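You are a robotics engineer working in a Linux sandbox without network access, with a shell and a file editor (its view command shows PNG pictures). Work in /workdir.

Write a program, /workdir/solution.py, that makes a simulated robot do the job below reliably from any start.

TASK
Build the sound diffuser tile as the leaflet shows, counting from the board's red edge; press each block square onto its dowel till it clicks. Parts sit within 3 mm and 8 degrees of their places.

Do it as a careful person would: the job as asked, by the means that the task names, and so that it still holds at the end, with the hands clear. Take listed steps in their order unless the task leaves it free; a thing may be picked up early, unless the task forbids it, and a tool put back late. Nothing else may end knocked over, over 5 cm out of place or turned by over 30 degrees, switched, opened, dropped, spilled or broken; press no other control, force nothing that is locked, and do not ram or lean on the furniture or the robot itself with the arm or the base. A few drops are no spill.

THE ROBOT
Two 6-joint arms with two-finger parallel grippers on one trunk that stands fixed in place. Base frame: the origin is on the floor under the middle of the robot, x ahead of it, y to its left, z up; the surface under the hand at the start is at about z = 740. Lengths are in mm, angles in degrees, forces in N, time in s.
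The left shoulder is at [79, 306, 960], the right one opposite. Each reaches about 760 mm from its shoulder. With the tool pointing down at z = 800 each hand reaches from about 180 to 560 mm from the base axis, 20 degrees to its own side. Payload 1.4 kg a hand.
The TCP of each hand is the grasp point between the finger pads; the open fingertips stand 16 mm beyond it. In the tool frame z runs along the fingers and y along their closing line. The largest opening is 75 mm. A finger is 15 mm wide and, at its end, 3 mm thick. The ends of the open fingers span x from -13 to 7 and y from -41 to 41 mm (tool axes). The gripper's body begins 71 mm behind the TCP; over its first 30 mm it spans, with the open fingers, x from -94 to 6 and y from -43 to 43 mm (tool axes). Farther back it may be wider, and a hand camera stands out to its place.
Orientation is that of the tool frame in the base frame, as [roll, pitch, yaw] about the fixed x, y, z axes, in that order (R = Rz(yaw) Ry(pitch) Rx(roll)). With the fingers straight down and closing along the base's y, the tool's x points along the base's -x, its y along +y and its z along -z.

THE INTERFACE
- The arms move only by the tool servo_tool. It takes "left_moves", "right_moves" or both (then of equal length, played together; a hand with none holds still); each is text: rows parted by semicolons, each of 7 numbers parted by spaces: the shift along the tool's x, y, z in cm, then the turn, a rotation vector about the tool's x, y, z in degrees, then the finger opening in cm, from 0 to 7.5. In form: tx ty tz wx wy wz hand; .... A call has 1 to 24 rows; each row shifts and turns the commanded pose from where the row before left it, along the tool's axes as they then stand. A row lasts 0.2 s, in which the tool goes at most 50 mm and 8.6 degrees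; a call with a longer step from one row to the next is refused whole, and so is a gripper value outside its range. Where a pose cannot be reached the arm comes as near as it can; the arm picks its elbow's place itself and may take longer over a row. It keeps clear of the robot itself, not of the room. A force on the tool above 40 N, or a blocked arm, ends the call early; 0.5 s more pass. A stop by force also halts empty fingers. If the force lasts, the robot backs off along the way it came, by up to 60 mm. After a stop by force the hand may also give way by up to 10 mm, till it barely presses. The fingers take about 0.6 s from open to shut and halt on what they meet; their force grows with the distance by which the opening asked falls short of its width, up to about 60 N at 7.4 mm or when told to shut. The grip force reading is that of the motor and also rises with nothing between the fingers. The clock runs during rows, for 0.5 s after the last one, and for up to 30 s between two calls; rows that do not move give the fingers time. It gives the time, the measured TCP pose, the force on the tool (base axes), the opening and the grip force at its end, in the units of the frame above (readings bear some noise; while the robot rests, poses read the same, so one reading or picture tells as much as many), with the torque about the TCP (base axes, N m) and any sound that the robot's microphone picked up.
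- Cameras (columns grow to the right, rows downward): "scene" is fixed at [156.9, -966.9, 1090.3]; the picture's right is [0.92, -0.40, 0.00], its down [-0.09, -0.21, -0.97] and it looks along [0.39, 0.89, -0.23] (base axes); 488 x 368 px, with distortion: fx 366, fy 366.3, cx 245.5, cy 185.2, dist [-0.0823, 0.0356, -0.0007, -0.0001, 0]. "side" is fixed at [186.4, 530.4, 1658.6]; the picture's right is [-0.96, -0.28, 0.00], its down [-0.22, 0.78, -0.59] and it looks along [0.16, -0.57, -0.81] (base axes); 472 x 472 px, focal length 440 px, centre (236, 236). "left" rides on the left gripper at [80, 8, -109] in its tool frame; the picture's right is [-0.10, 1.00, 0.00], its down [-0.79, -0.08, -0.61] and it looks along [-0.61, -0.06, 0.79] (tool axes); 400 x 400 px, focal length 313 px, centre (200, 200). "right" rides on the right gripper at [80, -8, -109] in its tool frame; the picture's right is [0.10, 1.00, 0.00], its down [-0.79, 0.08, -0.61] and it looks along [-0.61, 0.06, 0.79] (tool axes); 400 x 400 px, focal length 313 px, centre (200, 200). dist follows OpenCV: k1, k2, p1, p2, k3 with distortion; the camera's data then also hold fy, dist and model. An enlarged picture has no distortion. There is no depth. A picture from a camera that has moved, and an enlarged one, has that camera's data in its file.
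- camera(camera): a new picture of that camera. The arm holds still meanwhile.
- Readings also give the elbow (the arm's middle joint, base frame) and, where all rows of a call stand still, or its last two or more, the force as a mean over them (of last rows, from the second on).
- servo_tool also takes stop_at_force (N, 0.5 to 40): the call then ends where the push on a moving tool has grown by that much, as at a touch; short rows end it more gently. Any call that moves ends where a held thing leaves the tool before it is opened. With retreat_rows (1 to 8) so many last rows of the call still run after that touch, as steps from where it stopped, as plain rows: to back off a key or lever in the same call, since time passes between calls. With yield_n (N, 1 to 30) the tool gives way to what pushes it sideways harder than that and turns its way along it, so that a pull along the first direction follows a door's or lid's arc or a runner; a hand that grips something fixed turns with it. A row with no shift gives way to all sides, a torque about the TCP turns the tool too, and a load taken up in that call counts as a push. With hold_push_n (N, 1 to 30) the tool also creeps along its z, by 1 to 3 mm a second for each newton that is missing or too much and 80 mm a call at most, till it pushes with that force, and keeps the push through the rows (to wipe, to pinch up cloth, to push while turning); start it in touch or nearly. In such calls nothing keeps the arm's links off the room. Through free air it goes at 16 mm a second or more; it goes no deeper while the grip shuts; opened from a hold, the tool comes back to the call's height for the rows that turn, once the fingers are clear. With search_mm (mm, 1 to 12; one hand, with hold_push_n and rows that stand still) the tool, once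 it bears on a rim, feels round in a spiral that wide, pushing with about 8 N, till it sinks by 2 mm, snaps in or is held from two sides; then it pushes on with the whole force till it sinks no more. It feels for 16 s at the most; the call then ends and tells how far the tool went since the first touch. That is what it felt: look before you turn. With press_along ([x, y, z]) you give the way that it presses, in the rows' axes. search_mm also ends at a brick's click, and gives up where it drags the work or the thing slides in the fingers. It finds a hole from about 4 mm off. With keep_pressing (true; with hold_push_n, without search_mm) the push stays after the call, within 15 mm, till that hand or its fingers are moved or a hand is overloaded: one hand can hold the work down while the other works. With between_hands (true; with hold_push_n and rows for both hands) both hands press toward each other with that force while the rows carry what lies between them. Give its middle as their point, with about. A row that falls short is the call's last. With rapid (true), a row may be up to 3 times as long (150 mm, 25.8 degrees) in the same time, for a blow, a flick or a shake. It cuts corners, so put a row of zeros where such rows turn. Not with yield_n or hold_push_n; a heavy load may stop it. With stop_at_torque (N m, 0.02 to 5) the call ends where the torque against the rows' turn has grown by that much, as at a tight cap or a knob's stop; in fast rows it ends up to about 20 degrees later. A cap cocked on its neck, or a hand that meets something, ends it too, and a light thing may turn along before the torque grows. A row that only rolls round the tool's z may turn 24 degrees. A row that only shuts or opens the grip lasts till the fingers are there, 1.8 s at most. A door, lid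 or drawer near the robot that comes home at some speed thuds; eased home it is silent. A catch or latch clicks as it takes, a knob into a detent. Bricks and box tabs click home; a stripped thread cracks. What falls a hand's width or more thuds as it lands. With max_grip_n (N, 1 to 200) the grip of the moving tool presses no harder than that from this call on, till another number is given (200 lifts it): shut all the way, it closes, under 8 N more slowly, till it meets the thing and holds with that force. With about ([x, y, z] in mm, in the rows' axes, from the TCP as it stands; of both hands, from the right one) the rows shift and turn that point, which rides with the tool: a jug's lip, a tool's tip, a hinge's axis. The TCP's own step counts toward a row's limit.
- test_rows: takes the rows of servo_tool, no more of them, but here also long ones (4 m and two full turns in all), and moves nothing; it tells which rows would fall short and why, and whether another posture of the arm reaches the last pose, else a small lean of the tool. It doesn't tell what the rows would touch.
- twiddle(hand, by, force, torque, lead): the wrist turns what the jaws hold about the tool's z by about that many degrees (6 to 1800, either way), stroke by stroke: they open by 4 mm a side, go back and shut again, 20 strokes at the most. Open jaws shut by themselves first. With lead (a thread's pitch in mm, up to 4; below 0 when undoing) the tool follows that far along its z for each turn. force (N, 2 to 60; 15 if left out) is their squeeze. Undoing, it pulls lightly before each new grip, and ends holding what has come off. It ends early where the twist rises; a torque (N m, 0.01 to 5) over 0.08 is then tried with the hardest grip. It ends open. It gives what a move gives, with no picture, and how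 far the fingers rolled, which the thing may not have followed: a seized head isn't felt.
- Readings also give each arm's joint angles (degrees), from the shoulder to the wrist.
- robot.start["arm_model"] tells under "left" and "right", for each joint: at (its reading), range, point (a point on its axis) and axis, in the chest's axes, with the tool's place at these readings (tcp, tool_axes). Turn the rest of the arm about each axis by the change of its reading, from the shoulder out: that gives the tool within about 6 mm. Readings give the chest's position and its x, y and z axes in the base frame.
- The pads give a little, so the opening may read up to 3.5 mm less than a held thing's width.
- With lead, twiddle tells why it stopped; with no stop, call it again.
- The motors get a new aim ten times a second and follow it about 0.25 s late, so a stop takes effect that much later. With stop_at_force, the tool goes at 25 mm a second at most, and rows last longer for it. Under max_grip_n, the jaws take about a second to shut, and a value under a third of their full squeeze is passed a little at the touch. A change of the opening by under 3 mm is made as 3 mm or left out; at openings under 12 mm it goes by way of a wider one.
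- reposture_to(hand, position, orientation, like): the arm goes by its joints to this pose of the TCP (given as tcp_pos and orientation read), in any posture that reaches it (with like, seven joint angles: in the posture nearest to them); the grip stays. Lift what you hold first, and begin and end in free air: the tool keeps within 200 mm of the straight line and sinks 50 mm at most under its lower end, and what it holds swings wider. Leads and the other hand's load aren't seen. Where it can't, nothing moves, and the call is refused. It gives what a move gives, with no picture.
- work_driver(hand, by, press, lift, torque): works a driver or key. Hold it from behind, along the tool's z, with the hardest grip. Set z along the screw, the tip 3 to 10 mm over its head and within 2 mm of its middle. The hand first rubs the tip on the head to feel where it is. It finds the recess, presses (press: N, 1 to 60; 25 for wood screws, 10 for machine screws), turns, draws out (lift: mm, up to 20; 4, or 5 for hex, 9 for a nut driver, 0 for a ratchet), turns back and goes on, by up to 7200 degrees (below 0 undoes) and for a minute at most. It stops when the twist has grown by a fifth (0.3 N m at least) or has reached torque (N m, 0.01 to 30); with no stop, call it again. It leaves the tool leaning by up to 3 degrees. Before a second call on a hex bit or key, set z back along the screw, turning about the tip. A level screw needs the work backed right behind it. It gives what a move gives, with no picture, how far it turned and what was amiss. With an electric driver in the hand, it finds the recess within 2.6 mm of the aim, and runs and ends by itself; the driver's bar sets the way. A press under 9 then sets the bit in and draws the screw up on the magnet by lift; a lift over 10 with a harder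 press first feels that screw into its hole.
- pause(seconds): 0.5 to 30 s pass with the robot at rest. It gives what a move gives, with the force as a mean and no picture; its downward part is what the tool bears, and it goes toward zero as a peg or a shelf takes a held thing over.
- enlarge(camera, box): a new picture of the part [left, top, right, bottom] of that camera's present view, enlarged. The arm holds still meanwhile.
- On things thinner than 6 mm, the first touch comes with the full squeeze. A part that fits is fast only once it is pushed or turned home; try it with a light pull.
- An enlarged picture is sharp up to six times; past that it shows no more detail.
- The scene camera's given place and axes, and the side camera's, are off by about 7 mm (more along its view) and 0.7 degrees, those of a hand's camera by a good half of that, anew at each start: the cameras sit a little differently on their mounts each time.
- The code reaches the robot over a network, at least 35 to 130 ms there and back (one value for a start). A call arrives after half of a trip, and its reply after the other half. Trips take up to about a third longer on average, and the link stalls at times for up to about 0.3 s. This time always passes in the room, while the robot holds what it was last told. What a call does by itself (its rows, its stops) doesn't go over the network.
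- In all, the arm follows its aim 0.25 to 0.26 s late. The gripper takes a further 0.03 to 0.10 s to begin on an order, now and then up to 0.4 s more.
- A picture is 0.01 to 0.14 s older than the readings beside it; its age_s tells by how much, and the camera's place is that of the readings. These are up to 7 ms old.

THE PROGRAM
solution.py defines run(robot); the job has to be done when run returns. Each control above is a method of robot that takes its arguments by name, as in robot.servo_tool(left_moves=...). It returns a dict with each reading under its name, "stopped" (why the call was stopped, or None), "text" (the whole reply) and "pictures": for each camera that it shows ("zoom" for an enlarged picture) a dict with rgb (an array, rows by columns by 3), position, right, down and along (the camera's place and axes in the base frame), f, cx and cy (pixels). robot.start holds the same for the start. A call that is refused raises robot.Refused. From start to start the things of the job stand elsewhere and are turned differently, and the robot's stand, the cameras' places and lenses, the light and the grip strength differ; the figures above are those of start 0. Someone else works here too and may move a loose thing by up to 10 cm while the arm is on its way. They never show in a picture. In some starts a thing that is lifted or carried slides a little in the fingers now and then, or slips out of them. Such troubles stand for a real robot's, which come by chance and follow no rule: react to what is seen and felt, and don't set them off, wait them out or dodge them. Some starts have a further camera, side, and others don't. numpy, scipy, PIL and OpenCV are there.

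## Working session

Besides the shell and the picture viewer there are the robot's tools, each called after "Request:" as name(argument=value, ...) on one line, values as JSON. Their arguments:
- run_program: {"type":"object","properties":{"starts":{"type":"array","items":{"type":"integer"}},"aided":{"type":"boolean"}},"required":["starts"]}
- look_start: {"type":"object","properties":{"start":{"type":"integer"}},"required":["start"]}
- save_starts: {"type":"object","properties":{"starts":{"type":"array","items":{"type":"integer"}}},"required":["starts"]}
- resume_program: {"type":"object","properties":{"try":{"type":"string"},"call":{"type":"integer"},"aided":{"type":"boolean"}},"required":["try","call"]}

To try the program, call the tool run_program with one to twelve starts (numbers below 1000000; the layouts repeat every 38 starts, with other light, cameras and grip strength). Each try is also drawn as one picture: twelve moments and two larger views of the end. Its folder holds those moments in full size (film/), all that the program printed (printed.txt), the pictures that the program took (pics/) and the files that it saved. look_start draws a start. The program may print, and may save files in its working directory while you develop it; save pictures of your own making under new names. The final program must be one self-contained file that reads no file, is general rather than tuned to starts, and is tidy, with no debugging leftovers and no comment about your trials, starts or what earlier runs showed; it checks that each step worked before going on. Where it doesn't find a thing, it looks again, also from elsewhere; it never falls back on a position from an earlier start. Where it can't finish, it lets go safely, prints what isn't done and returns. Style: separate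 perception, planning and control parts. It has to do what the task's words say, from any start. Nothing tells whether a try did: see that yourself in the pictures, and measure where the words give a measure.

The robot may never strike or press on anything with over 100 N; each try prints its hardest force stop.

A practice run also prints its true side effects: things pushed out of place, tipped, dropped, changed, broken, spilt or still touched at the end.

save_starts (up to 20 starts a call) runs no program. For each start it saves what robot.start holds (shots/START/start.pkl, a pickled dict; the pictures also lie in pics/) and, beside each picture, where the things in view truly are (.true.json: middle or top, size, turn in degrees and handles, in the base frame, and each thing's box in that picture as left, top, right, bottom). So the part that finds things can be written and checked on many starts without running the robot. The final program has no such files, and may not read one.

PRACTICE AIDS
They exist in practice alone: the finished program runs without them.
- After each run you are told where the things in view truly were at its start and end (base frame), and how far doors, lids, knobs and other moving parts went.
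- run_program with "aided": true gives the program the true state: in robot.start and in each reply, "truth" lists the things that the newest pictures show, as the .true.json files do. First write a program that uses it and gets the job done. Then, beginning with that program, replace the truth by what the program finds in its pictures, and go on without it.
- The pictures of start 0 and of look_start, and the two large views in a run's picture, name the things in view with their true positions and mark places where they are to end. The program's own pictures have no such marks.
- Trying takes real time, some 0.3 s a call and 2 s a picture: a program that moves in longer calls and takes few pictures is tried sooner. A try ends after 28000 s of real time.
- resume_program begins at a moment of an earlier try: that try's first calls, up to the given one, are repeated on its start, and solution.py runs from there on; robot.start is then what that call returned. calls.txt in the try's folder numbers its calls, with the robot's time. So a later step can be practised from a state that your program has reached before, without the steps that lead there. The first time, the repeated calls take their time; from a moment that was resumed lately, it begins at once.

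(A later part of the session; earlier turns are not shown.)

```bash
cd /workdir && cat src/3_planning.py src/4_control.py
```

```text
# ======================================================================================
# Planning
# ======================================================================================

OPENING = 53.0
GRIP_POINT = np.array([-1.0, 0.0, 7.0])  # the middle of the pads' contact, in the tool frame
GRIP_DEPTHS = (8.0, 18.0)  # of that point under a block's top
TILTS = (-30, -20, -10, 0, 8, 15, 22, 28, 34, 40, 45, 50, 54, 58, 62)  # degrees
BEST_TILT = 15  # degrees: the wrist then stands right over the block
LEAST_GAP, ROOMY_GAP, TRAVEL_GAP = 4.0, 14.0, 20.0
LEAST_RESERVE = 2.0  # degrees
PRESS_FORCES = (21.0, 24.0, 27.0, 30.0)
QUARTERS = np.radians([0, 90, 180, 270])
DOWN = np.array([0.0, 0.0, -1.0])
DETOUR_COST, CLEARING_COST = 4.0, 9.0
PLATFORM = (make_pose((35, 0, 820)), np.array([250.0, 860.0, 60.0]))

Grip = namedtuple("Grip", "arm tool opening cost blockers")
Site = namedtuple("Site", "room rise pressed")
Transfer = namedtuple("Transfer", "block take put target cell")


@functools.lru_cache
def hand_shape(opening):
    """The hand as spheres (x, y, z, radius) in the tool frame; most are mere points."""
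    points = []
    for z in np.linspace(FINGER_SECTIONS[0, 0], FINGER_SECTIONS[-1, 0], 14):
        rear, inner, outer = (np.interp(-z, -FINGER_SECTIONS[:, 0], column)
                              for column in FINGER_SECTIONS.T[1:])
        points += itertools.product(np.linspace(rear, FINGER_FRONT, int((FINGER_FRONT - rear) / 9) + 2),
                                    np.outer((-1, 1), opening / 2 + np.r_[inner, outer]).flat, [z])
    points += [(x, y, z) for x, y, z in itertools.product(np.linspace(-94, 6, 11),
                                                          np.linspace(-43, 43, 9), (-71, -86, -101))
               if z == -71 or abs(x + 44) > 49 or abs(y) > 42]
    motor = [(-44, 0, z, 34) for z in (-120, -145, -170)]
    camera = [(x, 0, -117, 14) for x in range(0, 70, 15)] + [(88, 0, -117, 24)]
    return np.r_[np.c_[points, np.zeros(len(points))], motor, camera]


def block_shape(block):
    """Points on the surface of a held block, as spheres in the tool frame."""
    ticks = [np.linspace(-side / 2, side / 2, int(side / 12) + 2) for side in block.size]
    points = np.array(list(itertools.product(*ticks)))
    points = points[np.any(abs(points) > block.size / 2 - 0.1, axis=1)]
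    return np.c_[transform(block.local, points), np.zeros(len(points))]


def placed_shape(tool, shape):
    return np.c_[transform(tool, shape[:, :3]), shape[:, 3]]


def top_of(pose, size):
    return pose[2, 3] + abs(pose[2, :3]) @ size / 2


def grip_pose(point, yaw, tilt):
    rotation = tool_rotation(yaw, np.radians(tilt))
    return make_pose(point - rotation @ GRIP_POINT, rotation)


def heading(tool):
    """The yaw and tilt of a tool whose closing line is level."""
    yaw = np.arctan2(-tool[0, 1], tool[1, 1])
    return yaw, np.arctan2(tool[:2, 2] @ (np.cos(yaw), np.sin(yaw)), -tool[2, 2])


def bearing(arm, point):
    return np.arctan2(point[1] - arm.foot[1, 3], point[0] - arm.foot[0, 3])


def aligned(pose, direction):
    """The pose turned by the least angle that lays one of its axes along the direction."""
    axis = max((sign * axis for axis in pose[:3, :3].T for sign in (-1, 1)),
               key=lambda axis: axis @ direction)
    turn = unit(np.cross(axis, direction)) * np.arccos(min(1.0, axis @ direction))
    return make_pose(pose[:3, 3], Rotation.from_rotvec(turn).as_matrix() @ pose[:3, :3])


def squared_in_fingers(local):
    """Where closing fingers bring a block, in the tool frame."""
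    return shifted(aligned(local, (0, 1, 0)), (0, -local[1, 3], 0))


def resting_pose(pose, size):
    """The nearest pose at which a block rests on the table."""
    pose = aligned(pose, (0, 0, 1))
    return raised(pose, TABLE_Z - 2 * pose[2, 3] + top_of(pose, size))


def entry_gates(scene, cell):
    """Where a block on its way down to the cell passes its neighbours' top edges, as shifts from
    its seat in the board's axes. It keeps as far from each edge as taller neighbours let it."""
    beside = [(cell_point(block.cell)[:2] - cell_point(cell)[:2], block.size[2])
              for block in scene.blocks if block.cell and max(abs(np.subtract(block.cell, cell))) == 1]
    shifts = np.array(list(itertools.product(np.arange(-2.5, 2.6, 0.25), repeat=2)))
    gates = []
    for level in sorted({height for _, height in beside}, reverse=True):
        risk = 0.01 * np.sum(shifts ** 2, axis=1)
        for place, height in beside:
            gap = np.max(abs(shifts - place), axis=1) - BLOCK_WIDTH
            risk += np.exp(-gap / 1.5) if height == level else (height > level) * (gap < 0.7)
        gates.append(np.r_[shifts[np.argmin(risk)], level])
    return gates


class Room:
    """Obstacles, as boxes (pose, size) under names."""
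    FAR = 40.0

    def __init__(self, boxes):
        self.names = list(boxes)
        self.poses = np.array([pose for pose, _ in boxes.values()])
        self.halves = np.array([size for _, size in boxes.values()]) / 2
        self.extents = np.einsum("mij,mj->mi", abs(self.poses[:, :3, :3]), self.halves)

    def gaps(self, spheres):
        """The distance from the spheres to each box, up to FAR; below zero where they overlap."""
        low = np.min(spheres[:, :3] - spheres[:, 3:], axis=0) - self.FAR
        high = np.max(spheres[:, :3] + spheres[:, 3:], axis=0) + self.FAR
        middles = self.poses[:, :3, 3]
        near = np.all((middles + self.extents > low) & (middles - self.extents < high), axis=1)
        local = (spheres[:, :3] - middles[near, None]) @ self.poses[near, :3, :3]
        beyond = abs(local) - self.halves[near, None]
        distances = np.linalg.norm(np.maximum(beyond, 0), axis=2) + np.minimum(beyond.max(axis=2), 0)
        gaps = np.full(len(self.names), self.FAR)
        gaps[near] = np.min(distances - spheres[:, 3], axis=1, initial=self.FAR)
        return gaps


class Planner:
    """Finds free ways and viewpoints for the arms in the scene as it is known."""

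    def __init__(self, scene):
        self.scene = scene

    def room(self, without=()):
        scene = self.scene
        boxes = {"table": (make_pose((500, 0, TABLE_Z - 50)), (2000, 2000, 100)),
                 "unknown": (make_pose((500, 0, TABLE_Z)), (2000, 2000, 2 * BLOCK_HEIGHTS["grey"])),
                 "platform": PLATFORM}
        for arm in scene.arms.values():
            boxes[arm] = (arm.foot, (110, 110, 220))
        if scene.board:
            field = 3 * PITCH + 2 * DOWEL_RADIUS
            boxes["dowels"] = (scene.board.local, (field, field, BOARD_SIZE[2] + 2 * DOWEL_HEIGHT))
        if scene.leaflet:
            boxes["stand"] = (scene.leaflet.local @ make_pose((0, 0, -60)), (300, 297, 120))
        elif scene.board:
            boxes["stand"] = (make_pose(scene.board.local[:3, 3] + (170, 0, 0), rot_y(LEAFLET_LEAN)),
                              (100, 600, 2 * LEAFLET_SIZE[1]))
        for body in scene.bodies:
            if not isinstance(body.carrier, ArmModel):
                boxes[body] = (body.pose(), body.size)
        return Room({name: box for name, box in boxes.items() if name not in without})

    def shape(self, arm, opening):
        load = self.scene.load(arm)
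        return np.r_[hand_shape(BLOCK_WIDTH), block_shape(load)] if load else hand_shape(opening)

    def free_height(self, arm, tool, opening):
        """How far to rise from this pose to be clear for travel, within the arm's reach."""
        room, shape, height = self.room(), self.shape(arm, opening), 0.0
        while (height < 180 and arm.reaches(raised(tool, height + 8), -5.0)
               and room.gaps(placed_shape(raised(tool, height), shape)).min() < TRAVEL_GAP + 4):
            height += 8
        return height

    def route(self, arm, start, goal, opening):
        """Postures that lead from start to goal over the obstacles, or None."""
        room, shape = self.room(), self.shape(arm, opening)

        def gaps(joints):
            return room.gaps(placed_shape(arm.true_tool(joints), shape))

        def drawn_back(joints, degrees):
            joints = joints + np.radians(degrees) * np.array([0, -1, 0.2, 0.6, 0, 0])
            return np.clip(joints, JOINT_LOW, JOINT_HIGH) if degrees else joints

        def free(a, b):
            count = int(np.degrees(abs(b - a) @ (1, 1, 1, 0.6, 0.4, 0.3)) / 2) + 2
            return all(np.all(gaps(joints) >= needed) for joints in np.linspace(a, b, count))

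        needed = np.minimum(np.minimum(gaps(start), gaps(goal)) - 2, TRAVEL_GAP)
        for first, second in sorted(itertools.product((0, 8, 17, 28, 42), repeat=2), key=sum):
            way = [start, drawn_back(start, first), drawn_back(goal, second), goal]
            if all(free(a, b) for a, b in zip(way, way[1:])):
                return [b for a, b in zip(way, way[1:]) if b is not a]
        return None

    def viewpoint(self, arm, target, distance, yaw, tilt):
        """A free posture from which the camera sees the target, as near as may be to the
        wished distance and heading, or None."""
        room, shape = self.room(), self.shape(arm, FULL_OPENING)
        sight = rot_y(np.radians(-21))[:, 2]  # the middle of the view ahead of the fingers
        changes = itertools.product((0, 25, -25, 50, -50, 80, -80, 120, 170),
                                    (0, 20, -20, 45, -45, 80, -80),
                                    (0, -8, 8, -16, 16, -25, 25, -35, 35, 45))
        for farther, turn, lean in sorted(changes, key=lambda c: np.abs(c) @ (0.3, 0.6, 1)):
            rotation = tool_rotation(yaw + np.radians(turn), tilt + np.radians(lean))
            tool = make_pose(target - rotation @ (arm.mount[:3, 3] + (distance + farther) * sight),
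                             rotation)
            if (distance + farther > 170 and arm.reaches(tool, 4.0)
                    and room.gaps(placed_shape(tool, shape)).min() > TRAVEL_GAP):
                return arm.joints_for(tool)
        return None


class Sequencer:
    """Chooses which block goes where next, by which arm and with which grip."""

    def __init__(self, scene, planner):
        self.scene, self.planner = scene, planner
        self.setbacks = Counter()  # by block, by cell and by (block or cell, grip key)
        corners = transform(scene.board.local, box_corners(BOARD_SIZE) * 0.8)
        known = np.r_[corners, [block.local[:3, 3] for block in scene.blocks]]
        self.table = cv2.convexHull(known[:, :2].astype(np.float32))

    def site(self, block, pose, pressed):
        foot = 2 * pose[2, 3] - top_of(pose, block.size)
        rise = 22 + max([DOWEL_HEIGHT] + [
            top_of(other.pose(), other.size) - foot for other in self.scene.resting
            if other is not block and np.linalg.norm((other.pose() - pose)[:2, 3]) < 72])
        return Site(self.planner.room((block, "unknown", pressed and "dowels")), rise, pressed)

    def judge(self, arm, tool, opening, site, grace=0.0):
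        """The grip at this tool pose, with the loose blocks in its way, or None. The limits
        on gaps and on the joints' reserve are eased by grace."""
        room, rise, pressed = site
        joints = arm.joints_for(tool)
        reserve = arm.reserve(joints)
        if min(reserve, arm.reserve(arm.joints_for(raised(tool, rise)))) < LEAST_RESERVE - 2 * grace:
            return None
        gaps = room.gaps(placed_shape(tool, hand_shape(opening)))
        blockers = [name for name, gap in zip(room.names, gaps) if gap < LEAST_GAP - grace]
        if not all(name in self.scene.loose for name in blockers):
            return None
        tight = ramp(gaps[gaps >= LEAST_GAP], ROOMY_GAP, LEAST_GAP)
        cost = np.sum(tight ** 2) + ramp(reserve, 12.0, 0.0) + CLEARING_COST * len(blockers)
        cost += ((np.degrees(heading(tool)[1]) - BEST_TILT) / 35) ** 2
        if pressed:
            lead = arm.lead(joints, tool[:3, 3], PRESS_FORCES[0] * DOWN)
            cost += (np.degrees(np.linalg.norm(lead[3:])) / 9) ** 4
        return Grip(arm, tool, opening, cost, blockers)

    def grips(self, block, pose, pressed=False, skew=0, short=0):
        """The best grip of the block at this pose for each key (arm, tilt, depth). The grips
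        are skew to its faces by so many degrees, and so far short of its middle."""
        site, top = self.site(block, pose, pressed), top_of(pose, block.size)
        yaws = [np.arctan2(-axis[0], axis[1]) + np.radians(skew + turn)
                for axis in pose[:3, :2].T if abs(axis[2]) < 0.5 for turn in (0, 180)]
        depths = [depth for depth in GRIP_DEPTHS if depth + 20 < 2 * (top - pose[2, 3])]
        opening = OPENING + abs(skew) / 2
        found = {}
        for key in itertools.product(self.scene.arms.values(), TILTS, depths):
            arm, tilt, depth = key
            point = np.r_[pose[:2, 3], top - depth]
            grips = [self.judge(arm, grip_pose(point - short * rot_z(yaw)[:, 0], yaw, tilt),
                                opening, site) for yaw in yaws]
            if any(grips):
                best = min(filter(None, grips), key=lambda grip: grip.cost)
                extra = 0.3 * (depth < depths[-1]) + (skew / 12) ** 2 + (short / 6) ** 2
                found[key] = best._replace(cost=best.cost + extra)
        return found

    def rough_grips(self, block):
        """Grips that will do to fetch a block from the end of the arm's reach."""
        found = {}
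        for skew, short in itertools.product((0, 8, -8, 16, -16, 24, -24, 32, -32), (0, 6, 11)):
            for key, grip in self.grips(block, block.local, False, skew, short).items():
                if key not in found or grip.cost < found[key].cost:
                    found[key] = grip
        return found

    @staticmethod
    def pair(takes, puts):
        """The cost and the two ends of the best grip that serves at both."""
        return min(((takes[key].cost + puts[key].cost, takes[key], puts[key])
                    for key in takes if key in puts), key=lambda option: option[0],
                   default=(np.inf, None, None))

    @staticmethod
    def cheapest(grips):
        return min(grips.values(), key=lambda grip: grip.cost, default=Grip(None, None, 0, 1e3, []))

    def spots(self, block, reserved):
        """Free places on the table, roomiest first, out of the reserved grips' way."""
        room = self.planner.room(without=(block, "unknown", "table"))
        hands = [placed_shape(grip.tool, hand_shape(grip.opening)) for grip in reserved]
        others = [other.pose()[:2, 3] for other in self.scene.resting if other is not block]
        left, near, width, depth = cv2.boundingRect(self.table)
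        found = []
        for x, y in itertools.product(range(left, left + width, 10), range(near, near + depth, 10)):
            if cv2.pointPolygonTest(self.table, (x, y), False) < 0:
                continue
            column = Room({block: (make_pose((x, y, TABLE_Z)), (54, 54, 2 * block.size[2]))})
            axis = np.array([(x, y, TABLE_Z + z, 27) for z in np.linspace(0, block.size[2], 4)])
            gap = room.gaps(axis).min()
            if gap > 10 and all(column.gaps(hand)[0] > ROOMY_GAP for hand in hands):
                space = min([130] + [np.hypot(*(other - (x, y))) for other in others])
                found.append(((130 - space) / 30 + (Room.FAR - gap) / 30, np.array([x, y], float)))
        chosen = []
        for crowding, spot in sorted(found, key=lambda entry: entry[0]):
            if len(chosen) < 24 and all(np.hypot(*(spot - other)) > 45 for _, other in chosen):
                chosen.append((crowding, spot))
        return chosen

    def detour(self, block, takes, seats, reserved):
        """A transfer to a place on the table from which the block can go on, or None."""
        best = (np.inf, None)
        for (crowding, spot), yaw in itertools.product(self.spots(block, reserved), (0, 30, 60)):
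            if crowding + self.cheapest(takes).cost >= best[0] - 1:
                break
            target = make_pose(np.r_[spot, TABLE_Z + block.size[2] / 2], rot_z(np.radians(yaw)))
            there = {key: grip for key, grip in self.grips(block, target).items() if not grip.blockers}
            cost, take, put = self.pair(takes, there)
            onward = self.pair(there, seats)[0] - self.cheapest(seats).cost if seats else 0.0
            if cost + crowding + min(onward, 3 * DETOUR_COST) < best[0]:
                best = (cost + crowding + min(onward, 3 * DETOUR_COST),
                        Transfer(block, take, put, target, None))
        return best[1]

    def unblocked(self, transfer, reserved=(), tried=()):
        """The transfer itself, or one that first takes a block out of its way, or None."""
        if transfer is None:
            return None
        blockers = transfer.take.blockers + transfer.put.blockers
        if not blockers:
            return transfer
        reserved, tried = (*reserved, transfer.take, transfer.put), (*tried, transfer.block)
        for block in sorted(blockers, key=lambda block: -block.size[2]):
            takes = {key: grip for key, grip in self.grips(block, block.local).items()
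                     if not set(grip.blockers) & set(tried)}
            clearing = self.unblocked(self.detour(block, takes, None, reserved), reserved, tried)
            if clearing:
                return clearing
        return None

    def next_transfer(self, kind, cells):
        """The next move toward filling these cells with blocks of this kind, or None."""
        blocks = [block for block in self.scene.loose if block.kind == kind]
        if not blocks:
            return None
        takes = {block: self.grips(block, block.local) for block in blocks}
        seats = {cell: self.grips(Block(kind, None), self.scene.board.seat(cell, kind), True)
                 for cell in cells}
        direct, costs = {}, {}
        for block, cell in itertools.product(blocks, cells):
            direct[block, cell] = self.pair(takes[block], seats[cell])
            round_about = (self.cheapest(takes[block]).cost + self.cheapest(seats[cell]).cost
                           + DETOUR_COST * (1 + block.detours ** 2 / 2))
            costs[block, cell] = min(direct[block, cell][0], round_about)
        for cell in sorted(cells, key=lambda cell: (self.setbacks[cell] // 2, -self.farness(cell))):
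            def total(block):
                later = [other for other in cells if other != cell]
                rest = min(sum(min(costs[pair], 20) for pair in zip(order, later)) for order in
                           itertools.permutations(other for other in blocks if other is not block))
                return costs[block, cell] + 0.6 * rest + 2 * self.setbacks[block]

            for block in sorted(blocks, key=total) if seats[cell] else ():
                cost, take, put = direct[block, cell]
                transfer = None
                if cost > costs[block, cell]:
                    transfer = self.unblocked(
                        self.detour(block, takes[block] or self.rough_grips(block), seats[cell],
                                    [self.cheapest(seats[cell])]))
                if take and not transfer:
                    transfer = self.unblocked(
                        Transfer(block, take, put, self.scene.board.seat(cell, kind), cell))
                if transfer:
                    return transfer
        return None

    def delivery(self, block, planned):
        """Where the held block can go as it now sits in the fingers: to the planned place if
        there is one, else onto a free spot of the table. None if there is no such place."""
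        def places():
            if planned and planned.cell:
                seat = self.scene.board.seat(planned.cell, block.kind)
                yield [seat @ make_pose(rotation=rot_z(turn)) for turn in QUARTERS], planned.cell
            elif planned:
                yield [resting_pose(planned.put.tool @ block.local, block.size)], None
            for _, spot in self.spots(block, ()):
                yield [make_pose(np.r_[spot, TABLE_Z + block.size[2] / 2], rot_z(yaw))
                       for yaw in np.radians(np.arange(0, 360, 20))], None

        for targets, cell in places():
            site = self.site(block, targets[0], bool(cell))
            puts = [self.judge(block.carrier, target @ inverse(block.local), OPENING, site, 2.5)
                    for target in targets]
            puts = [put for put in puts if put and not put.blockers]
            if puts:
                put = min(puts, key=lambda put: put.cost)
                return Transfer(block, None, put, put.tool @ block.local, cell)
        return None

    def farness(self, cell):
        """Far cells are filled first: the hand has to lean over the near ones to reach them."""
        point = transform(self.scene.board.local, cell_point(cell))
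        return min(np.hypot(*(point - arm.foot[:3, 3])[:2]) for arm in self.scene.arms.values())


# ======================================================================================
# Control
# ======================================================================================

MOST_ROWS = 24
DITHER = np.radians([0.6, -0.8, 0.8, 1.5, 1.5, 1.5])  # a little over the joints' dead bands
TREMBLE = DITHER * [[1], [-1]]
JIGGLE = np.r_[TREMBLE, TREMBLE * (-1, 1, 1, 1, -1, -1)]
FLEX = 0.17  # mm per newton that the arm bends unread


class Setback(Exception):
    """A step went wrong; the job looks again and goes on from what it finds."""


def dithered(postures, shares, pattern=TREMBLE):
    """The postures with a shake laid over them, which keeps friction from holding joints back."""
    return [joints + share * shake
            for joints, share, shake in zip(postures, shares, itertools.cycle(pattern))]


class Hand:
    """Moves one arm along postures, and keeps its readings."""

    def __init__(self, robot, arm):
        self.robot, self.arm, self.side = robot, arm, arm.side
        self.reply = robot.start
        self.aim, self.opening = self.joints, FULL_OPENING
        self.clicks = 0  # heard so far while this hand moved

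    @property
    def joints(self):
        return self.arm.solve(read_tool_pose(self.reply, self.side))

    @property
    def tool(self):
        return self.arm.true_tool(self.joints)

    @property
    def width(self):
        return self.reply[self.side + "_grip_width"]

    @property
    def holding(self):
        return self.opening == 0 and self.width > 20

    def picture(self):
        picture = self.robot.camera(camera=self.side)["pictures"][self.side]
        return View(self.arm, picture, self.width)

    def anchor(self):
        """Make the present pose the commanded one, from which rows count. In free air only."""
        self.aim = self.joints
        try:
            self.reply = self.robot.reposture_to(
                hand=self.side, position=list(self.reply[self.side + "_tcp_pos"]),
                orientation=list(self.reply[self.side + "_orientation"]))
        except self.robot.Refused:
            self.reply = self.robot.pause(seconds=0.5)

    def play(self, way, opening=None, pace=45.0, may_stop=False):
        """Pass through the postures, one to a row unless that would be more than pace mm."""
        self.opening = self.opening if opening is None else opening
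        postures = self.paced(way, pace)
        for first in range(0, len(postures), MOST_ROWS):
            part = [self.aim, *postures[first:first + MOST_ROWS]]
            poses = [self.arm.links(joints)[-1] for joints in part]
            steps = [to_step(inverse(a) @ b) for a, b in zip(poses, poses[1:])]
            rows = [(*step[:3] / 10, *np.degrees(step[3:]), self.opening / 10) for step in steps]
            text = ";".join(" ".join(f"{value:.5f}" for value in row) for row in rows)
            self.reply = self.robot.servo_tool(**{self.side + "_moves": text})
            self.aim = self.joints if "now the measured" in self.reply["text"] else part[-1]
            self.clicks += sum(line.startswith("heard") and ("snap" in line or "click" in line)
                               for line in self.reply["text"].splitlines())
            if self.reply["stopped"] and may_stop:
                return
            if self.reply["stopped"]:
                raise Setback(f"the {self.side} arm was {self.reply['stopped']}")

    def paced(self, way, pace):
        """The way from the present aim, cut into rows of at most pace mm."""
        postures, last = [], self.aim
        for goal in way:
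            poses = [self.arm.links(joints)[-1] for joints in np.linspace(last, goal, 7)]
            steps = np.array([to_step(inverse(a) @ b) for a, b in zip(poses, poses[1:])])
            count = 6 * max(np.linalg.norm(steps[:, :3], axis=1).max() / pace,
                            np.linalg.norm(steps[:, 3:], axis=1).max() / np.radians(7.5))
            postures += list(np.linspace(last, goal, int(count) + 2)[1:])
            last = goal
        return postures

    def travel(self, way, opening=None):
        """Follow a way of postures and come to rest at its end."""
        postures = [self.aim] + self.paced(way, 38.0)
        easing = [0.3 * postures[-2] + 0.7 * postures[-1]]
        self.play(postures[1:-1] + easing + [way[-1]] * 2, opening)

    def line(self, start, goal, pace):
        """Postures, after the start, that take the tool straight to the goal pose."""
        shift = start[:3, 3] - goal[:3, 3]
        count = int(np.linalg.norm(shift) / pace) + 1
        return [self.arm.joints_for(shifted(goal, shift * (1 - index / count)))
                for index in range(1, count + 1)]

    def slide(self, goal, pace=15.0, shake=0.0, opening=None):
        """Move the tool in a straight line."""
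        postures = self.paced(self.line(self.arm.true_tool(self.aim), goal, pace), 2 * pace)
        if shake:
            shares = [shake] * len(postures) + [0.6 * shake, 0.3 * shake, 0.0]
            postures = dithered(postures + [self.arm.joints_for(goal)] * 3, shares)
        self.play(postures, opening)

    def settle(self, goal, point, tolerance):
        """Bring a point of the tool frame to rest over its place at the goal pose."""
        correction = np.zeros(3)
        for attempt in range(6):
            miss = transform(self.tool, point) - transform(goal, point)
            if np.hypot(*miss[:2]) < tolerance * (1 + attempt / 8) and abs(miss[2]) < 2.0:
                break
            correction -= (0.4 if attempt else 0.25) * miss
            joints = self.arm.joints_for(shifted(goal, correction))
            self.play(dithered([joints] * 6, (1.0, 0.85, 0.65, 0.45, 0.2, 0.0)))
        log("   settle", attempt, miss)  # DEV

    def pushing(self, pose, force):
        """The aim at which the tool, stopped at this pose, pushes down with that force."""
        joints = self.arm.joints_for(raised(pose, -FLEX * force))
        return joints + self.arm.lead(joints, transform(pose, GRIP_POINT), force * DOWN)

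    def push(self, pose, forces, shake):
        """Bear down on what stops the tool at this pose, with one force to a row, jiggling."""
        shares = [shake] * (len(forces) - 1) + [0.0]
        self.play(dithered([self.pushing(pose, force) for force in forces], shares, JIGGLE),
                  may_stop=True)

    def set_fingers(self, opening):
        self.play([self.aim] * 2, opening)
```

```bash
cd /workdir && cat src/5_job.py
```

```text
class Rig:
    """Takes either hand to postures and viewpoints; only one is over the table at a time."""

    def __init__(self, robot, scene):
        self.scene, self.planner = scene, Planner(scene)
        self.hands = {arm: Hand(robot, arm) for arm in scene.arms.values()}

    @staticmethod
    def rest_posture(arm):
        return arm.solve(make_pose((200, 490 * arm.sign, 1000), tool_rotation(0.7 * arm.sign, 0.0)))

    def move(self, arm, joints, opening=None):
        hand = self.hands[arm]
        way = self.planner.route(arm, hand.aim, joints, max(hand.opening, opening or 0))
        if way is None:
            raise Setback(f"no free way for the {arm.side} arm")
        hand.travel(way, opening)

    def park(self, arm):
        if np.max(abs(self.hands[arm].aim - self.rest_posture(arm))) > 0.05:
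            self.move(arm, self.rest_posture(arm))

    def go(self, arm, joints, opening=None):
        for other in self.hands:
            if other is not arm:
                self.park(other)
        self.move(arm, joints, opening)

    def rise(self, arm):
        hand = self.hands[arm]
        tool = arm.true_tool(hand.aim)
        hand.slide(raised(tool, self.planner.free_height(arm, tool, hand.opening)))

    def go_above(self, arm, tool, opening=None):
        height = self.planner.free_height(arm, tool, opening or self.hands[arm].opening)
        self.go(arm, arm.joints_for(raised(tool, height)), opening)

    def nearest_arm(self, point):
        return min(self.hands, key=lambda arm: np.hypot(*(point[:2] - arm.foot[:2, 3])))

    def look(self, arm, target, distance, turn, tilt):
        """A view of the target, or None. Turn and tilt are wishes, in degrees; the turn counts
        from the way that leads from the arm's foot to the target."""
        yaw = bearing(arm, target) + np.radians(turn)
        opening = None if self.scene.load(arm) else FULL_OPENING
        joints = self.planner.viewpoint(arm, target, distance, yaw, np.radians(tilt))
        if joints is None:
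            return None
        self.go(arm, joints, opening)
        return self.hands[arm].picture()


# ======================================================================================
# The job
# ======================================================================================

class Unfinished(Exception):
    """The job can't be taken any further."""


class Surveyor:
    """Looks round till the board, the leaflet and the blocks are known."""

    def __init__(self, rig):
        self.rig, self.scene = rig, rig.scene
        self.hints = []  # where blocks that have gone missing were last known to be
        self.ghosts = []  # places at which a closer look showed no block

    def survey(self):
        views = []
        for arm in self.rig.hands:
            views += self.calibrate(arm)
        self.read_leaflet(views)
        for arm in reversed(self.rig.hands):
            views += self.sweep(arm, 0.0)
        for view in views:
            self.scene.observe(view)
        find_blocks(self.scene, views)
        for view in views:
            self.scene.observe(view)
            dump("survey", self.scene, view)  # DEV

    def locate_board(self, arm):
        """A view in which the arm's camera is matched to the board."""
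        scene = self.scene
        for x, y in ((430, -30), (380, 60), (380, -140), (500, 0), (450, -200), (450, 160)):
            middle = scene.board.local[:2, 3] + (x - 430, y + 30) if scene.board else (x, y)
            view = self.rig.look(arm, np.r_[middle, TABLE_Z], 440, 15 * arm.sign, 5)
            seen = find_board([view]) if view else None
            if seen is None:
                continue
            fresh = scene.board is None
            if fresh:
                scene.board = Board(seen)
                scene.add(scene.board)
                scene.doubt_slide(scene.board, 40.0, 8.0)
            if match_board(scene, view):
                return view
            dump("noboard", self.scene, view)  # DEV
            if fresh:
                scene.remove(scene.board)
                scene.board = None
        raise Unfinished("the board wasn't found")

    def calibrate(self, arm):
        """Learn the arm's errors from views of the board in differing postures."""
        views = [self.locate_board(arm)]
        for distance, turn, tilt in ((350, 40, 10), (280, 65, 0), (300, -15, 0), (300, 25, 25),
                                     (380, 0, 10), (330, 50, 15), (260, 20, 5)):
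            view = self.rig.look(arm, self.scene.board.local[:3, 3], distance, turn * arm.sign, tilt)
            if view and match_board(self.scene, view):
                views.append(view)
            if len(views) == 5:
                return views
        raise Unfinished(f"the {arm.side} camera's pictures don't match the board")

    def read_leaflet(self, views):
        scene, looks = self.scene, []
        for aside in (-120, -40, -200, 60, 160):
            target = scene.board.local[:3, 3] + (170, aside, 40)
            arm = self.rig.nearest_arm(target)
            view = self.rig.look(arm, target, 330, -np.degrees(bearing(arm, target)), 30)
            if view is None:
                continue
            looks.append(view)
            for other in views + looks:
                scene.observe(other)
            pose = find_leaflet(looks, scene.board)
            dowels = find_dowels(scene, views + looks)
            if pose is None or dowels is None:
                continue
            scene.leaflet, scene.board.dowels = Leaflet(pose), dowels
            scene.add(scene.leaflet)
            scene.doubt_slide(scene.leaflet, 10.0, 5.0)
            scene.doubt(scene.leaflet, spread(3.0, 0.3))
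            for other in [view] + views + looks:
                scene.fit(other)
            scene.plan = read_plan(scene, looks)
            log("plan", scene.plan and "".join(scene.plan.get(c, "-")[0] for c in CELLS), scene.leaflet.local[:3, 3])  # DEV
            if scene.plan:
                views += looks
                return
            scene.remove(scene.leaflet)
            scene.leaflet = None
        raise Unfinished("the leaflet couldn't be read")

    def sweep(self, arm, turn):
        """Views that cover the arm's side of the table round the board."""
        views = []
        for ahead, aside in ((200, 280), (100, 170), (30, 310), (-60, 200), (-140, 290), (-150, 60)):
            target = self.scene.board.local[:3, 3] + (ahead, aside * arm.sign, 20)
            view = self.rig.look(arm, target, 370, turn, 0)
            if view:
                self.scene.observe(view, fingers=True)
                views.append(view)
        return views

    def study(self, arm, target, distance, turn=0.0, tilt=5.0):
        """Look at the target and update the scene; returns the sightings."""
        view = self.rig.look(arm, target, distance, turn, tilt)
        return self.take_in(view) if view else {}

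    def take_in(self, view):
        dump("before", self.scene, view)  # DEV
        sightings = self.scene.observe(view)
        dump("after", self.scene, view, sightings)  # DEV
        return sightings

    def confirm(self, block):
        """Make sure, by views of its own, that a loose block is where it is thought to be."""
        place = block.local[:3, 3]
        for turn in (0, 50, -50):
            sighting = self.study(self.rig.nearest_arm(place), place, 280, turn).get(block, UNSEEN)
            if sighting.good:
                return
            if sighting.bad:
                break
        self.ghosts.append(place)
        self.forget(block, place)
        raise Setback(f"the {block} isn't where it was")

    def forget(self, block, place):
        self.hints.append(np.r_[place[:2], TABLE_Z + 20])
        self.scene.remove(block)

    def find_missing(self):
        """Look for the blocks whose places are unknown: round the hints, then everywhere."""
        scene, views = self.scene, []
        for turn in (0, 45, -45):
            for hint in self.hints:
                view = self.rig.look(self.rig.nearest_arm(hint), hint, 400, turn, 0)
                if view:
                    self.take_in(view)
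                    views.append(view)
        self.hints = []
        for turn in (None, 30, -30):
            for arm in self.rig.hands if turn else ():
                views += self.sweep(arm, turn)
            find_blocks(scene, views, self.ghosts)
            if scene.complete:
                return
        self.ghosts = []
        find_blocks(scene, views)


class Mounting:
    """Brings a held block down between its neighbours, onto its dowel and home."""
    HOVER = 7.0

    def __init__(self, surveyor, transfer):
        self.surveyor, self.scene = surveyor, surveyor.scene
        self.block, self.cell = transfer.block, transfer.cell
        self.hand = surveyor.rig.hands[transfer.put.arm]
        self.seat = inverse(self.scene.board.local) @ transfer.target

    def tool(self, shift=(0.0, 0.0, 0.0)):
        """The tool's pose with the block so far from its seat, in the board's axes."""
        return self.scene.board.local @ shifted(self.seat, shift) @ inverse(self.block.local)

    @property
    def foot(self):
        return transform(self.block.local, (0, 0, -self.block.size[2] / 2))

    @property
    def height(self):
        return transform(self.hand.tool, self.foot)[2] - transform(self.tool(), self.foot)[2]

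    def carry_out(self):
        """Returns whether the block clicked."""
        clicks = self.hand.clicks
        for gate in entry_gates(self.scene, self.cell):
            if not any(self.pass_edges(gate) for _ in range(4)):
                raise Setback(f"the {self.block} didn't pass its neighbours")
        if not any(self.thread(aside) for aside in ((0, 0), (0, 0), (2, 0), (-1, 2), (-1, -2))):
            raise Setback(f"the {self.block} didn't go onto its dowel")
        for force in PRESS_FORCES:
            self.press(force)
            if self.hand.clicks > clicks:
                return True
            self.sight()
        return False

    def sight(self):
        """Measure anew how the block sits in the fingers and where the board is; returns whether
        the picture fits."""
        self.scene.doubt(self.block, spread(1.0, 1.5))
        self.scene.doubt_slide(self.scene.board, 1.0, 0.4)
        sightings = self.surveyor.take_in(self.hand.picture())
        tile = tile_sighting(self.scene.board, sightings)
        log("   sight", transform(self.hand.tool, self.foot) - transform(self.tool(), self.foot), "tile %d %.2f" % (tile.marks, tile.edges))  # DEV
        return not sightings.get(self.block, UNSEEN).bad and (tile.marks < 30 or tile.edges > 0.45)

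    def hover(self, gate):
        self.hand.slide(raised(self.tool(gate), self.HOVER), 10.0, 0.7)
        if not self.sight():
            raise Setback(f"the held {self.block} or the board isn't where it was")
        if self.height < gate[2] + self.HOVER / 2:
            self.hand.slide(raised(self.tool(gate), self.HOVER), 10.0, 0.7)
        self.hand.settle(raised(self.tool(gate), self.HOVER), self.foot, 1.4)

    def pass_edges(self, gate):
        self.hover(gate)
        self.hand.slide(raised(self.tool(gate), -7.0), 2.5, 0.7)
        log("   gate", gate, transform(self.hand.tool, self.foot) - transform(self.tool(gate), self.foot))  # DEV
        return self.height < gate[2] - 3

    def thread(self, aside):
        """Let the hole feel its way onto the dowel under a light, growing push."""
        gate = np.r_[aside, DOWEL_HEIGHT - 1]
        self.hover(gate)
        self.hand.slide(self.tool(gate), 2.0, 0.6)
        for forces in (np.linspace(1, 4, 13), np.linspace(4, 10, 13)):
            self.hand.push(self.tool(gate), forces, 0.8)
            log("   thread", forces[-1], transform(self.hand.tool, self.foot) - transform(self.tool(), self.foot))  # DEV
            if self.height < DOWEL_HEIGHT / 2:
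                return True
        return False

    def press(self, force):
        self.hand.push(self.tool(), [0.4 * force, 0.6 * force, 0.8 * force] + [force] * 6, 0.5)
        log("   pressed", force, self.hand.clicks, self.hand.reply[self.hand.side + "_contact_force"], np.degrees(to_step(inverse(self.tool()) @ self.hand.tool)[3:]))  # DEV
        self.hand.play([self.hand.pushing(self.tool(), 1.0)], pace=12.0, may_stop=True)


class Builder:
    """Carries the blocks to the board in the leaflet's order."""
    MOST_SETBACKS = 25

    def __init__(self, rig):
        self.rig, self.scene, self.planner = rig, rig.scene, rig.planner
        self.surveyor = Surveyor(rig)
        self.sequencer = self.transfer = None
        self.failures = 0  # of the present transfer

    def open_cells(self):
        filled = {block.cell for block in self.scene.blocks}
        return [cell for cell in self.scene.plan if cell not in filled]

    def build(self):
        self.surveyor.survey()
        self.sequencer = Sequencer(self.scene, self.planner)
        setbacks = 0
        while self.open_cells():
            try:
                self.take_step()
            except Setback as setback:
                print(f"Trying again: {setback}.")
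                log("SETBACK", clock(), REC.n, setback)  # DEV
                setbacks += 1
                setbacks += 3  # DEV
                if setbacks > self.MOST_SETBACKS:
                    raise Unfinished("too many steps went wrong") from setback
                self.recover()

    def take_step(self):
        """Deliver the block that is held, or else pick up the next one."""
        held = [block for block in self.scene.blocks if block not in self.scene.resting]
        if held:
            self.deliver(held[0])
            return
        if not self.scene.complete:
            self.surveyor.find_missing()
        cells = self.open_cells()
        kind = min((self.scene.plan[cell] for cell in cells), key=BLOCK_HEIGHTS.get)
        self.transfer = transfer = self.sequencer.next_transfer(
            kind, [cell for cell in cells if self.scene.plan[cell] == kind])
        if transfer is None:
            dump("stuck", self.scene, self.rig.hands[self.scene.arms["left"]].picture())  # DEV
            raise Unfinished(f"no {kind} block can be brought to the board")
        log("TRANSFER", clock(), REC.n, transfer.block, transfer.block.local[:2, 3], transfer.take.arm.side, np.degrees(heading(transfer.take.tool)), transfer.cell or transfer.target[:2, 3], np.degrees(heading(transfer.put.tool)))  # DEV
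        self.failures = 0
        self.pick(transfer.block, transfer.take)

    def inspect(self, grip, target, distance):
        """Look at the target with the tool headed much as for the grip."""
        yaw, tilt = np.degrees(heading(grip.tool))
        return self.surveyor.study(grip.arm, target, distance,
                                   yaw - np.degrees(bearing(grip.arm, target)), np.clip(tilt, 0, 30))

    def pick(self, block, grip):
        arm, hand = grip.arm, self.rig.hands[grip.arm]
        hold = inverse(block.local) @ grip.tool
        sightings = self.inspect(grip, block.local[:3, 3], 240)
        for other in self.scene.loose:
            sighting = sightings.get(other, UNSEEN)
            if sighting.bad or (other is block and not sighting.good):
                self.surveyor.confirm(other)
        self.rig.go_above(arm, self.free_grip(block, hold, grip), grip.opening)
        hand.slide(raised(block.local @ hold, 42.0), 25.0, 0.5)
        if self.surveyor.take_in(hand.picture()).get(block, UNSEEN).doubtful:
            raise Setback(f"the {block} isn't under the fingers")
        tool = self.free_grip(block, hold, grip)
        hand.slide(tool, 12.0, 0.7)
        hand.settle(tool, GRIP_POINT, 2.0)
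        hand.set_fingers(0.0)
        if not hand.holding:
            raise Setback(f"the fingers missed the {block}")
        self.scene.assign(block, arm, squared_in_fingers(inverse(hand.tool) @ block.local))
        self.scene.doubt(block, spread(1.0, 1.5))
        self.rig.rise(arm)

    def free_grip(self, block, hold, grip):
        """The tool's pose for this hold of the block as last seen, provided there is room."""
        tool = block.local @ hold
        gaps = self.planner.room((block, "unknown")).gaps(placed_shape(tool, hand_shape(grip.opening)))
        if gaps.min() < LEAST_GAP - 2 or not grip.arm.reaches(tool, -5.0):
            raise Setback(f"the {block} needs another grip")
        return tool

    def deliver(self, block):
        planned = self.transfer if self.failures < 3 else self.sequencer.delivery(block, None)
        if planned is None or self.failures > 5:
            raise Unfinished(f"the held {block} can't be put down")
        self.check_destination(planned)
        self.transfer = self.sequencer.delivery(block, planned)
        if self.transfer is None:
            raise Unfinished(f"there is no place for the held {block}")
        self.rig.go_above(block.carrier, self.transfer.put.tool)
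        if self.transfer.cell:
            self.mount(self.transfer)
        else:
            self.set_down(block, self.transfer.put)

    def check_destination(self, transfer):
        """Look at the held block and at where it is to go."""
        block, board = transfer.block, self.scene.board
        for distance in (250, 320, 380):
            target = board.seat(transfer.cell, block.kind) if transfer.cell else transfer.target
            self.scene.doubt(block, spread(1.0, 1.5))
            sightings = self.inspect(transfer.put, np.r_[target[:2, 3], TABLE_Z + 20], distance)
            tile = tile_sighting(board, sightings)
            log("   destination tile %d %.2f" % (tile.marks, tile.edges))  # DEV
            if transfer.cell and tile.edges < 0.6:
                self.scene.doubt_slide(board, 60.0, 15.0)
                self.surveyor.locate_board(block.carrier)
            elif sightings.get(block, UNSEEN).good:
                return
        raise Setback(f"the held {block} and its place aren't seen clearly")

    def mount(self, transfer):
        block, arm = transfer.block, transfer.put.arm
        mounting = Mounting(self.surveyor, transfer)
        block.home = mounting.carry_out()
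        log("   HOME" if block.home else "NOCLICK")  # DEV
        self.rig.hands[arm].set_fingers(OPENING)
        self.scene.assign(block, self.scene.board, mounting.seat)
        self.scene.doubt_slide(block, 0.3, 1.0)
        self.scene.doubt_slide(self.scene.board, 1.5, 0.5)
        block.cell = transfer.cell
        self.rig.rise(arm)

    def set_down(self, block, grip):
        arm, hand = grip.arm, self.rig.hands[grip.arm]
        hand.slide(raised(grip.tool, -2.0), 10.0, 0.5)
        hand.set_fingers(min(FULL_OPENING, hand.width + 17))
        self.scene.assign(block, None, resting_pose(hand.tool @ block.local, block.size))
        self.scene.doubt_slide(block, 1.5, 3.0)
        block.detours += 1
        self.rig.rise(arm)

    def recover(self):
        self.failures += 1
        if self.transfer:
            self.sequencer.setbacks.update((self.transfer.block, self.transfer.cell))
        for arm, hand in self.rig.hands.items():
            block = self.scene.load(arm)
            if block and not hand.holding:
                self.surveyor.forget(block, hand.tool[:3, 3])
            if hand.opening == 0 and not hand.holding:
                hand.set_fingers(OPENING)
            self.rig.rise(arm)


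def run(robot):
    robot = Recorder(robot)  # DEV
    rig = Rig(robot, Scene(robot.start))
    builder = Builder(rig)
    for hand in rig.hands.values():
        hand.anchor()
    try:
        builder.build()
    except (Unfinished, Setback) as reason:
        print(f"Not finished: {reason}.")
        return
    for arm in rig.hands:
        rig.park(arm)
    print("The tile is built.")
```

```bash
cd /workdir && sed -n 112,300p src/1_view.py
```

```text
        reddish, yellowish = tint[..., 0], tint[..., 1]
        light = light / max(np.percentile(light[self.free], 85), 1.0)
        purple = ramp(0.5 * reddish - yellowish, 0.3, 0.5) * ramp(yellowish, -0.1, -0.25)
        red = ramp(reddish - 0.5 * yellowish, 0.55, 0.8) * (1 - purple)
        rest = 1 - purple - red
        deep = rest * ramp(yellowish + reddish, 0.7, 0.9)
        orange = deep * ramp(reddish - 0.3 * yellowish, 0.17, 0.27)
        beige = (rest - deep) * ramp(yellowish + 0.3 * reddish, 0.11, 0.19)
        grey = (rest - deep - beige) * ramp(light, 0.62, 0.42)
        pale = rest - deep - beige - grey
        return np.dstack([beige, orange, purple, grey, red, deep - orange, pale]).astype(np.float32)


def line_marks(view, start, end, outward, colour, form):
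    """Evenly spaced points of a straight edge, to be looked for in the picture."""
    pixels = np.clip(view.project(np.array([start, end])), -400, 800)
    count = int(np.clip(np.linalg.norm(pixels[1] - pixels[0]) / 7, 2, 36))
    shares = 0.04 + 0.92 * (np.arange(count)[:, None] + 0.5) / count
    return Marks(start + shares * (end - start), np.tile(unit(end - start), (count, 1)),
                 np.tile(outward, (count, 1)), np.full(count, colour), np.full(count, form),
                 np.full(count, 0.9 * np.linalg.norm(end - start) / count))


def join_marks(parts):
    return Marks(*(np.concatenate(field) for field in zip(*parts)))


class Body:
    """A box-shaped thing. Its pose is kept relative to its carrier: the board, a hand or none."""
    colour = PALE
    own_colours = ()

    def __init__(self, size, local):
        self.size, self.local = np.array(size, float), local
        self.carrier = None
        self.slot = None

    def pose(self, tool=None):
        if self.carrier is None:
            return self.local
        return (tool if isinstance(self.carrier, ArmModel) else self.carrier.local) @ self.local

    def box_marks(self, view, skip=()):
        """The box's edges that face the camera."""
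        pose, half = self.pose(view.tool), self.size / 2
        eye = transform(inverse(pose), view.camera[:3, 3])
        faces = [sign * axis for axis in np.eye(3) for sign in (-1, 1)]
        parts = []
        for first, second in itertools.combinations(faces, 2):
            if first @ second or tuple(first + second) in skip:
                continue
            middle, reach = (first + second) * half, (1 - abs(first + second)) * half
            sight = unit(eye - middle)
            low, high = sorted((first @ sight, second @ sight))
            if high > 0.03 and not 0 < low < 0.1:
                ends = transform(pose, [middle - reach, middle + reach])
                form = CREASE if low > 0 else OUTLINE if high > GRAZING else SHEEN
                parts.append(line_marks(view, *ends, pose[:3, :3] @ unit(middle), self.colour, form))
        return parts

    def marks(self, view):
        return self.box_marks(view)


class Block(Body):
    """A block; its hole is in the face at -z."""

    def __init__(self, kind, local):
        super().__init__((BLOCK_WIDTH, BLOCK_WIDTH, BLOCK_HEIGHTS[kind]), local)
        self.kind, self.colour = kind, COLOURS.index(kind)
        self.own_colours = (self.colour,)
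        self.cell, self.home = None, False
        self.detours = 0

    def __repr__(self):
        return f"{self.kind} block"


class Board(Body):
    colour = BEIGE
    own_colours = (BEIGE, RED, DOWEL)

    def __init__(self, local):
        super().__init__(BOARD_SIZE, local)
        self.dowels = list(CELLS)

    def seat(self, cell, kind):
        """The pose of a block that is home on the cell's dowel."""
        return self.local @ make_pose(cell_point(cell, BLOCK_HEIGHTS[kind] / 2))

    def marks(self, view):
        half, _, top = self.size / 2
        axes = self.local[:3, :3]

        def line(start, end, outward, colour, form):
            ends = transform(self.local, [(*start, top), (*end, top)])
            return line_marks(view, *ends, axes @ (*outward, 0), colour, form)

        parts = self.box_marks(view, skip=[(0, 1, 1)])
        for y, sign in ((half, 1), (half - RED_WIDTH, -1)):
            parts.append(line((-half, y), (half, y), (0, sign), RED, OUTLINE))
        for at in PITCH * np.arange(-2, 3):
            parts.append(line((at, -2 * PITCH), (at, 2 * PITCH), (1, 0), BEIGE, THIN_LINE))
            parts.append(line((-2 * PITCH, at), (2 * PITCH, at), (0, 1), BEIGE, THIN_LINE))
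        turns = np.radians([0, 45, 90, 135, 180, 225, 270, 315])
        heights = DOWEL_HEIGHT * np.array([1, 1, 0.5, 0, 0, 0, 0.5, 1])
        for cell in self.dowels:
            foot = transform(self.local, cell_point(cell))
            away = foot - view.camera[:3, 3]
            angles = np.arctan2(away[1], away[0]) + turns
            outward = np.c_[np.cos(angles), np.sin(angles), np.zeros(8)]
            parts.append(Marks(foot + DOWEL_RADIUS * outward + np.outer(heights, (0, 0, 1)),
                               outward[:, [1, 0, 2]] * (-1, 1, 0), outward, np.full(8, DOWEL),
                               np.full(8, OUTLINE), np.full(8, 2.0)))
        return parts


class Leaflet(Body):
    def __init__(self, local):
        super().__init__(LEAFLET_SIZE, local)

    def plan_points(self, points):
        """Where points (x, y) of the board are drawn in the leaflet's view from above."""
        flat = np.asarray(points)[:, :2] * PLAN_SCALE + PLAN_MIDDLE
        return transform(self.local, np.c_[flat, np.full(len(flat), self.size[2] / 2)])

    def marks(self, view):
        h = BOARD_SIZE[0] / 2
        r = h - RED_WIDTH
        edges = (((-h, h), (h, h), (0, 1), RED), ((-h, r), (h, r), (0, -1), RED),
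                 ((-h, -h), (h, -h), (0, -1), BEIGE), ((-h, -h), (-h, r), (-1, 0), BEIGE),
                 ((h, -h), (h, r), (1, 0), BEIGE))
        return [line_marks(view, *self.plan_points([start, end]),
                           self.local[:3, :2] @ outward, colour, OUTLINE)
                for start, end, outward, colour in edges]


def finger_marks(view):
    """The outline of the open fingers, which tells how the camera sits on the tool."""
    parts = []
    for sign in (-1, 1):
        tip, waist, hip, root = (finger_corners(sign, view.opening, s) for s in FINGER_SECTIONS[:4])
        edges = ((tip[1], waist[1], (0, sign, 0)), (waist[1], root[1], (0, sign, 0)),
                 (tip[3], waist[3], (0, -sign, 0)), (waist[3], hip[3], (0, -sign, 0)),
                 (tip[0], tip[1], (0, 0, 1)))
        parts += [line_marks(view, *transform(view.tool, [start, end]),
                             view.tool[:3, :3] @ outward, GREY, OUTLINE)
                  for start, end, outward in edges]
    return parts


def cast(view, bodies, pixels):
    """For each pixel, the index of the nearest body seen there (or -1), its depth and the sine
    of the angle at which the ray meets it."""
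    rays = view.rays(pixels)
    nearest, depth = np.full(len(pixels), -1), np.full(len(pixels), np.inf)
    facing = np.zeros(len(pixels))
    for index, body in enumerate(bodies):
        pose = body.pose(view.tool)
        corners = view.project(transform(pose, box_corners(body.size)))
        near = np.flatnonzero(np.all((pixels >= corners.min(axis=0))
                                     & (pixels <= corners.max(axis=0)), axis=1))
        eye = transform(inverse(pose), view.camera[:3, 3])
        way = rays[near] @ pose[:3, :3] + 1e-12
        a, b = (-body.size / 2 - eye) / way, (body.size / 2 - eye) / way
        enter, leave = np.minimum(a, b).max(axis=1), np.maximum(a, b).min(axis=1)
        hit = (enter < leave) & (enter > 0) & (enter < depth[near])
        nearest[near[hit]], depth[near[hit]] = index, enter[hit]
        facing[near[hit]] = np.max(abs(unit(way)) * (np.minimum(a, b) == enter[:, None]), axis=1)[hit]
    return Hits(nearest, depth, facing)


def render(view, bodies, stride=2):
    """The hits of the whole picture, as grids of every stride-th pixel."""
    columns, rows = np.meshgrid(*(np.arange(0, n, stride) for n in view.size))
    hits = cast(view, bodies, np.c_[columns.ravel(), rows.ravel()].astype(float))
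    return Hits(*(field.reshape(rows.shape) for field in hits))


class EdgeMatch:
    """The bodies' unhidden edge points, each paired with the edge found near it in a picture."""
    STEP, FLANK = 0.5, 2.0  # pixels

    def __init__(self, view, bodies, fitted, fingers):
        groups = [(bodies.index(body), body.marks(view)) for body in fitted]
        groups += [(-1, finger_marks(view))] if fingers else []
        marks = join_marks([part for _, parts in groups for part in parts])
        owner = np.concatenate([np.full(len(part.point), index)
                                for index, parts in groups for part in parts])
```

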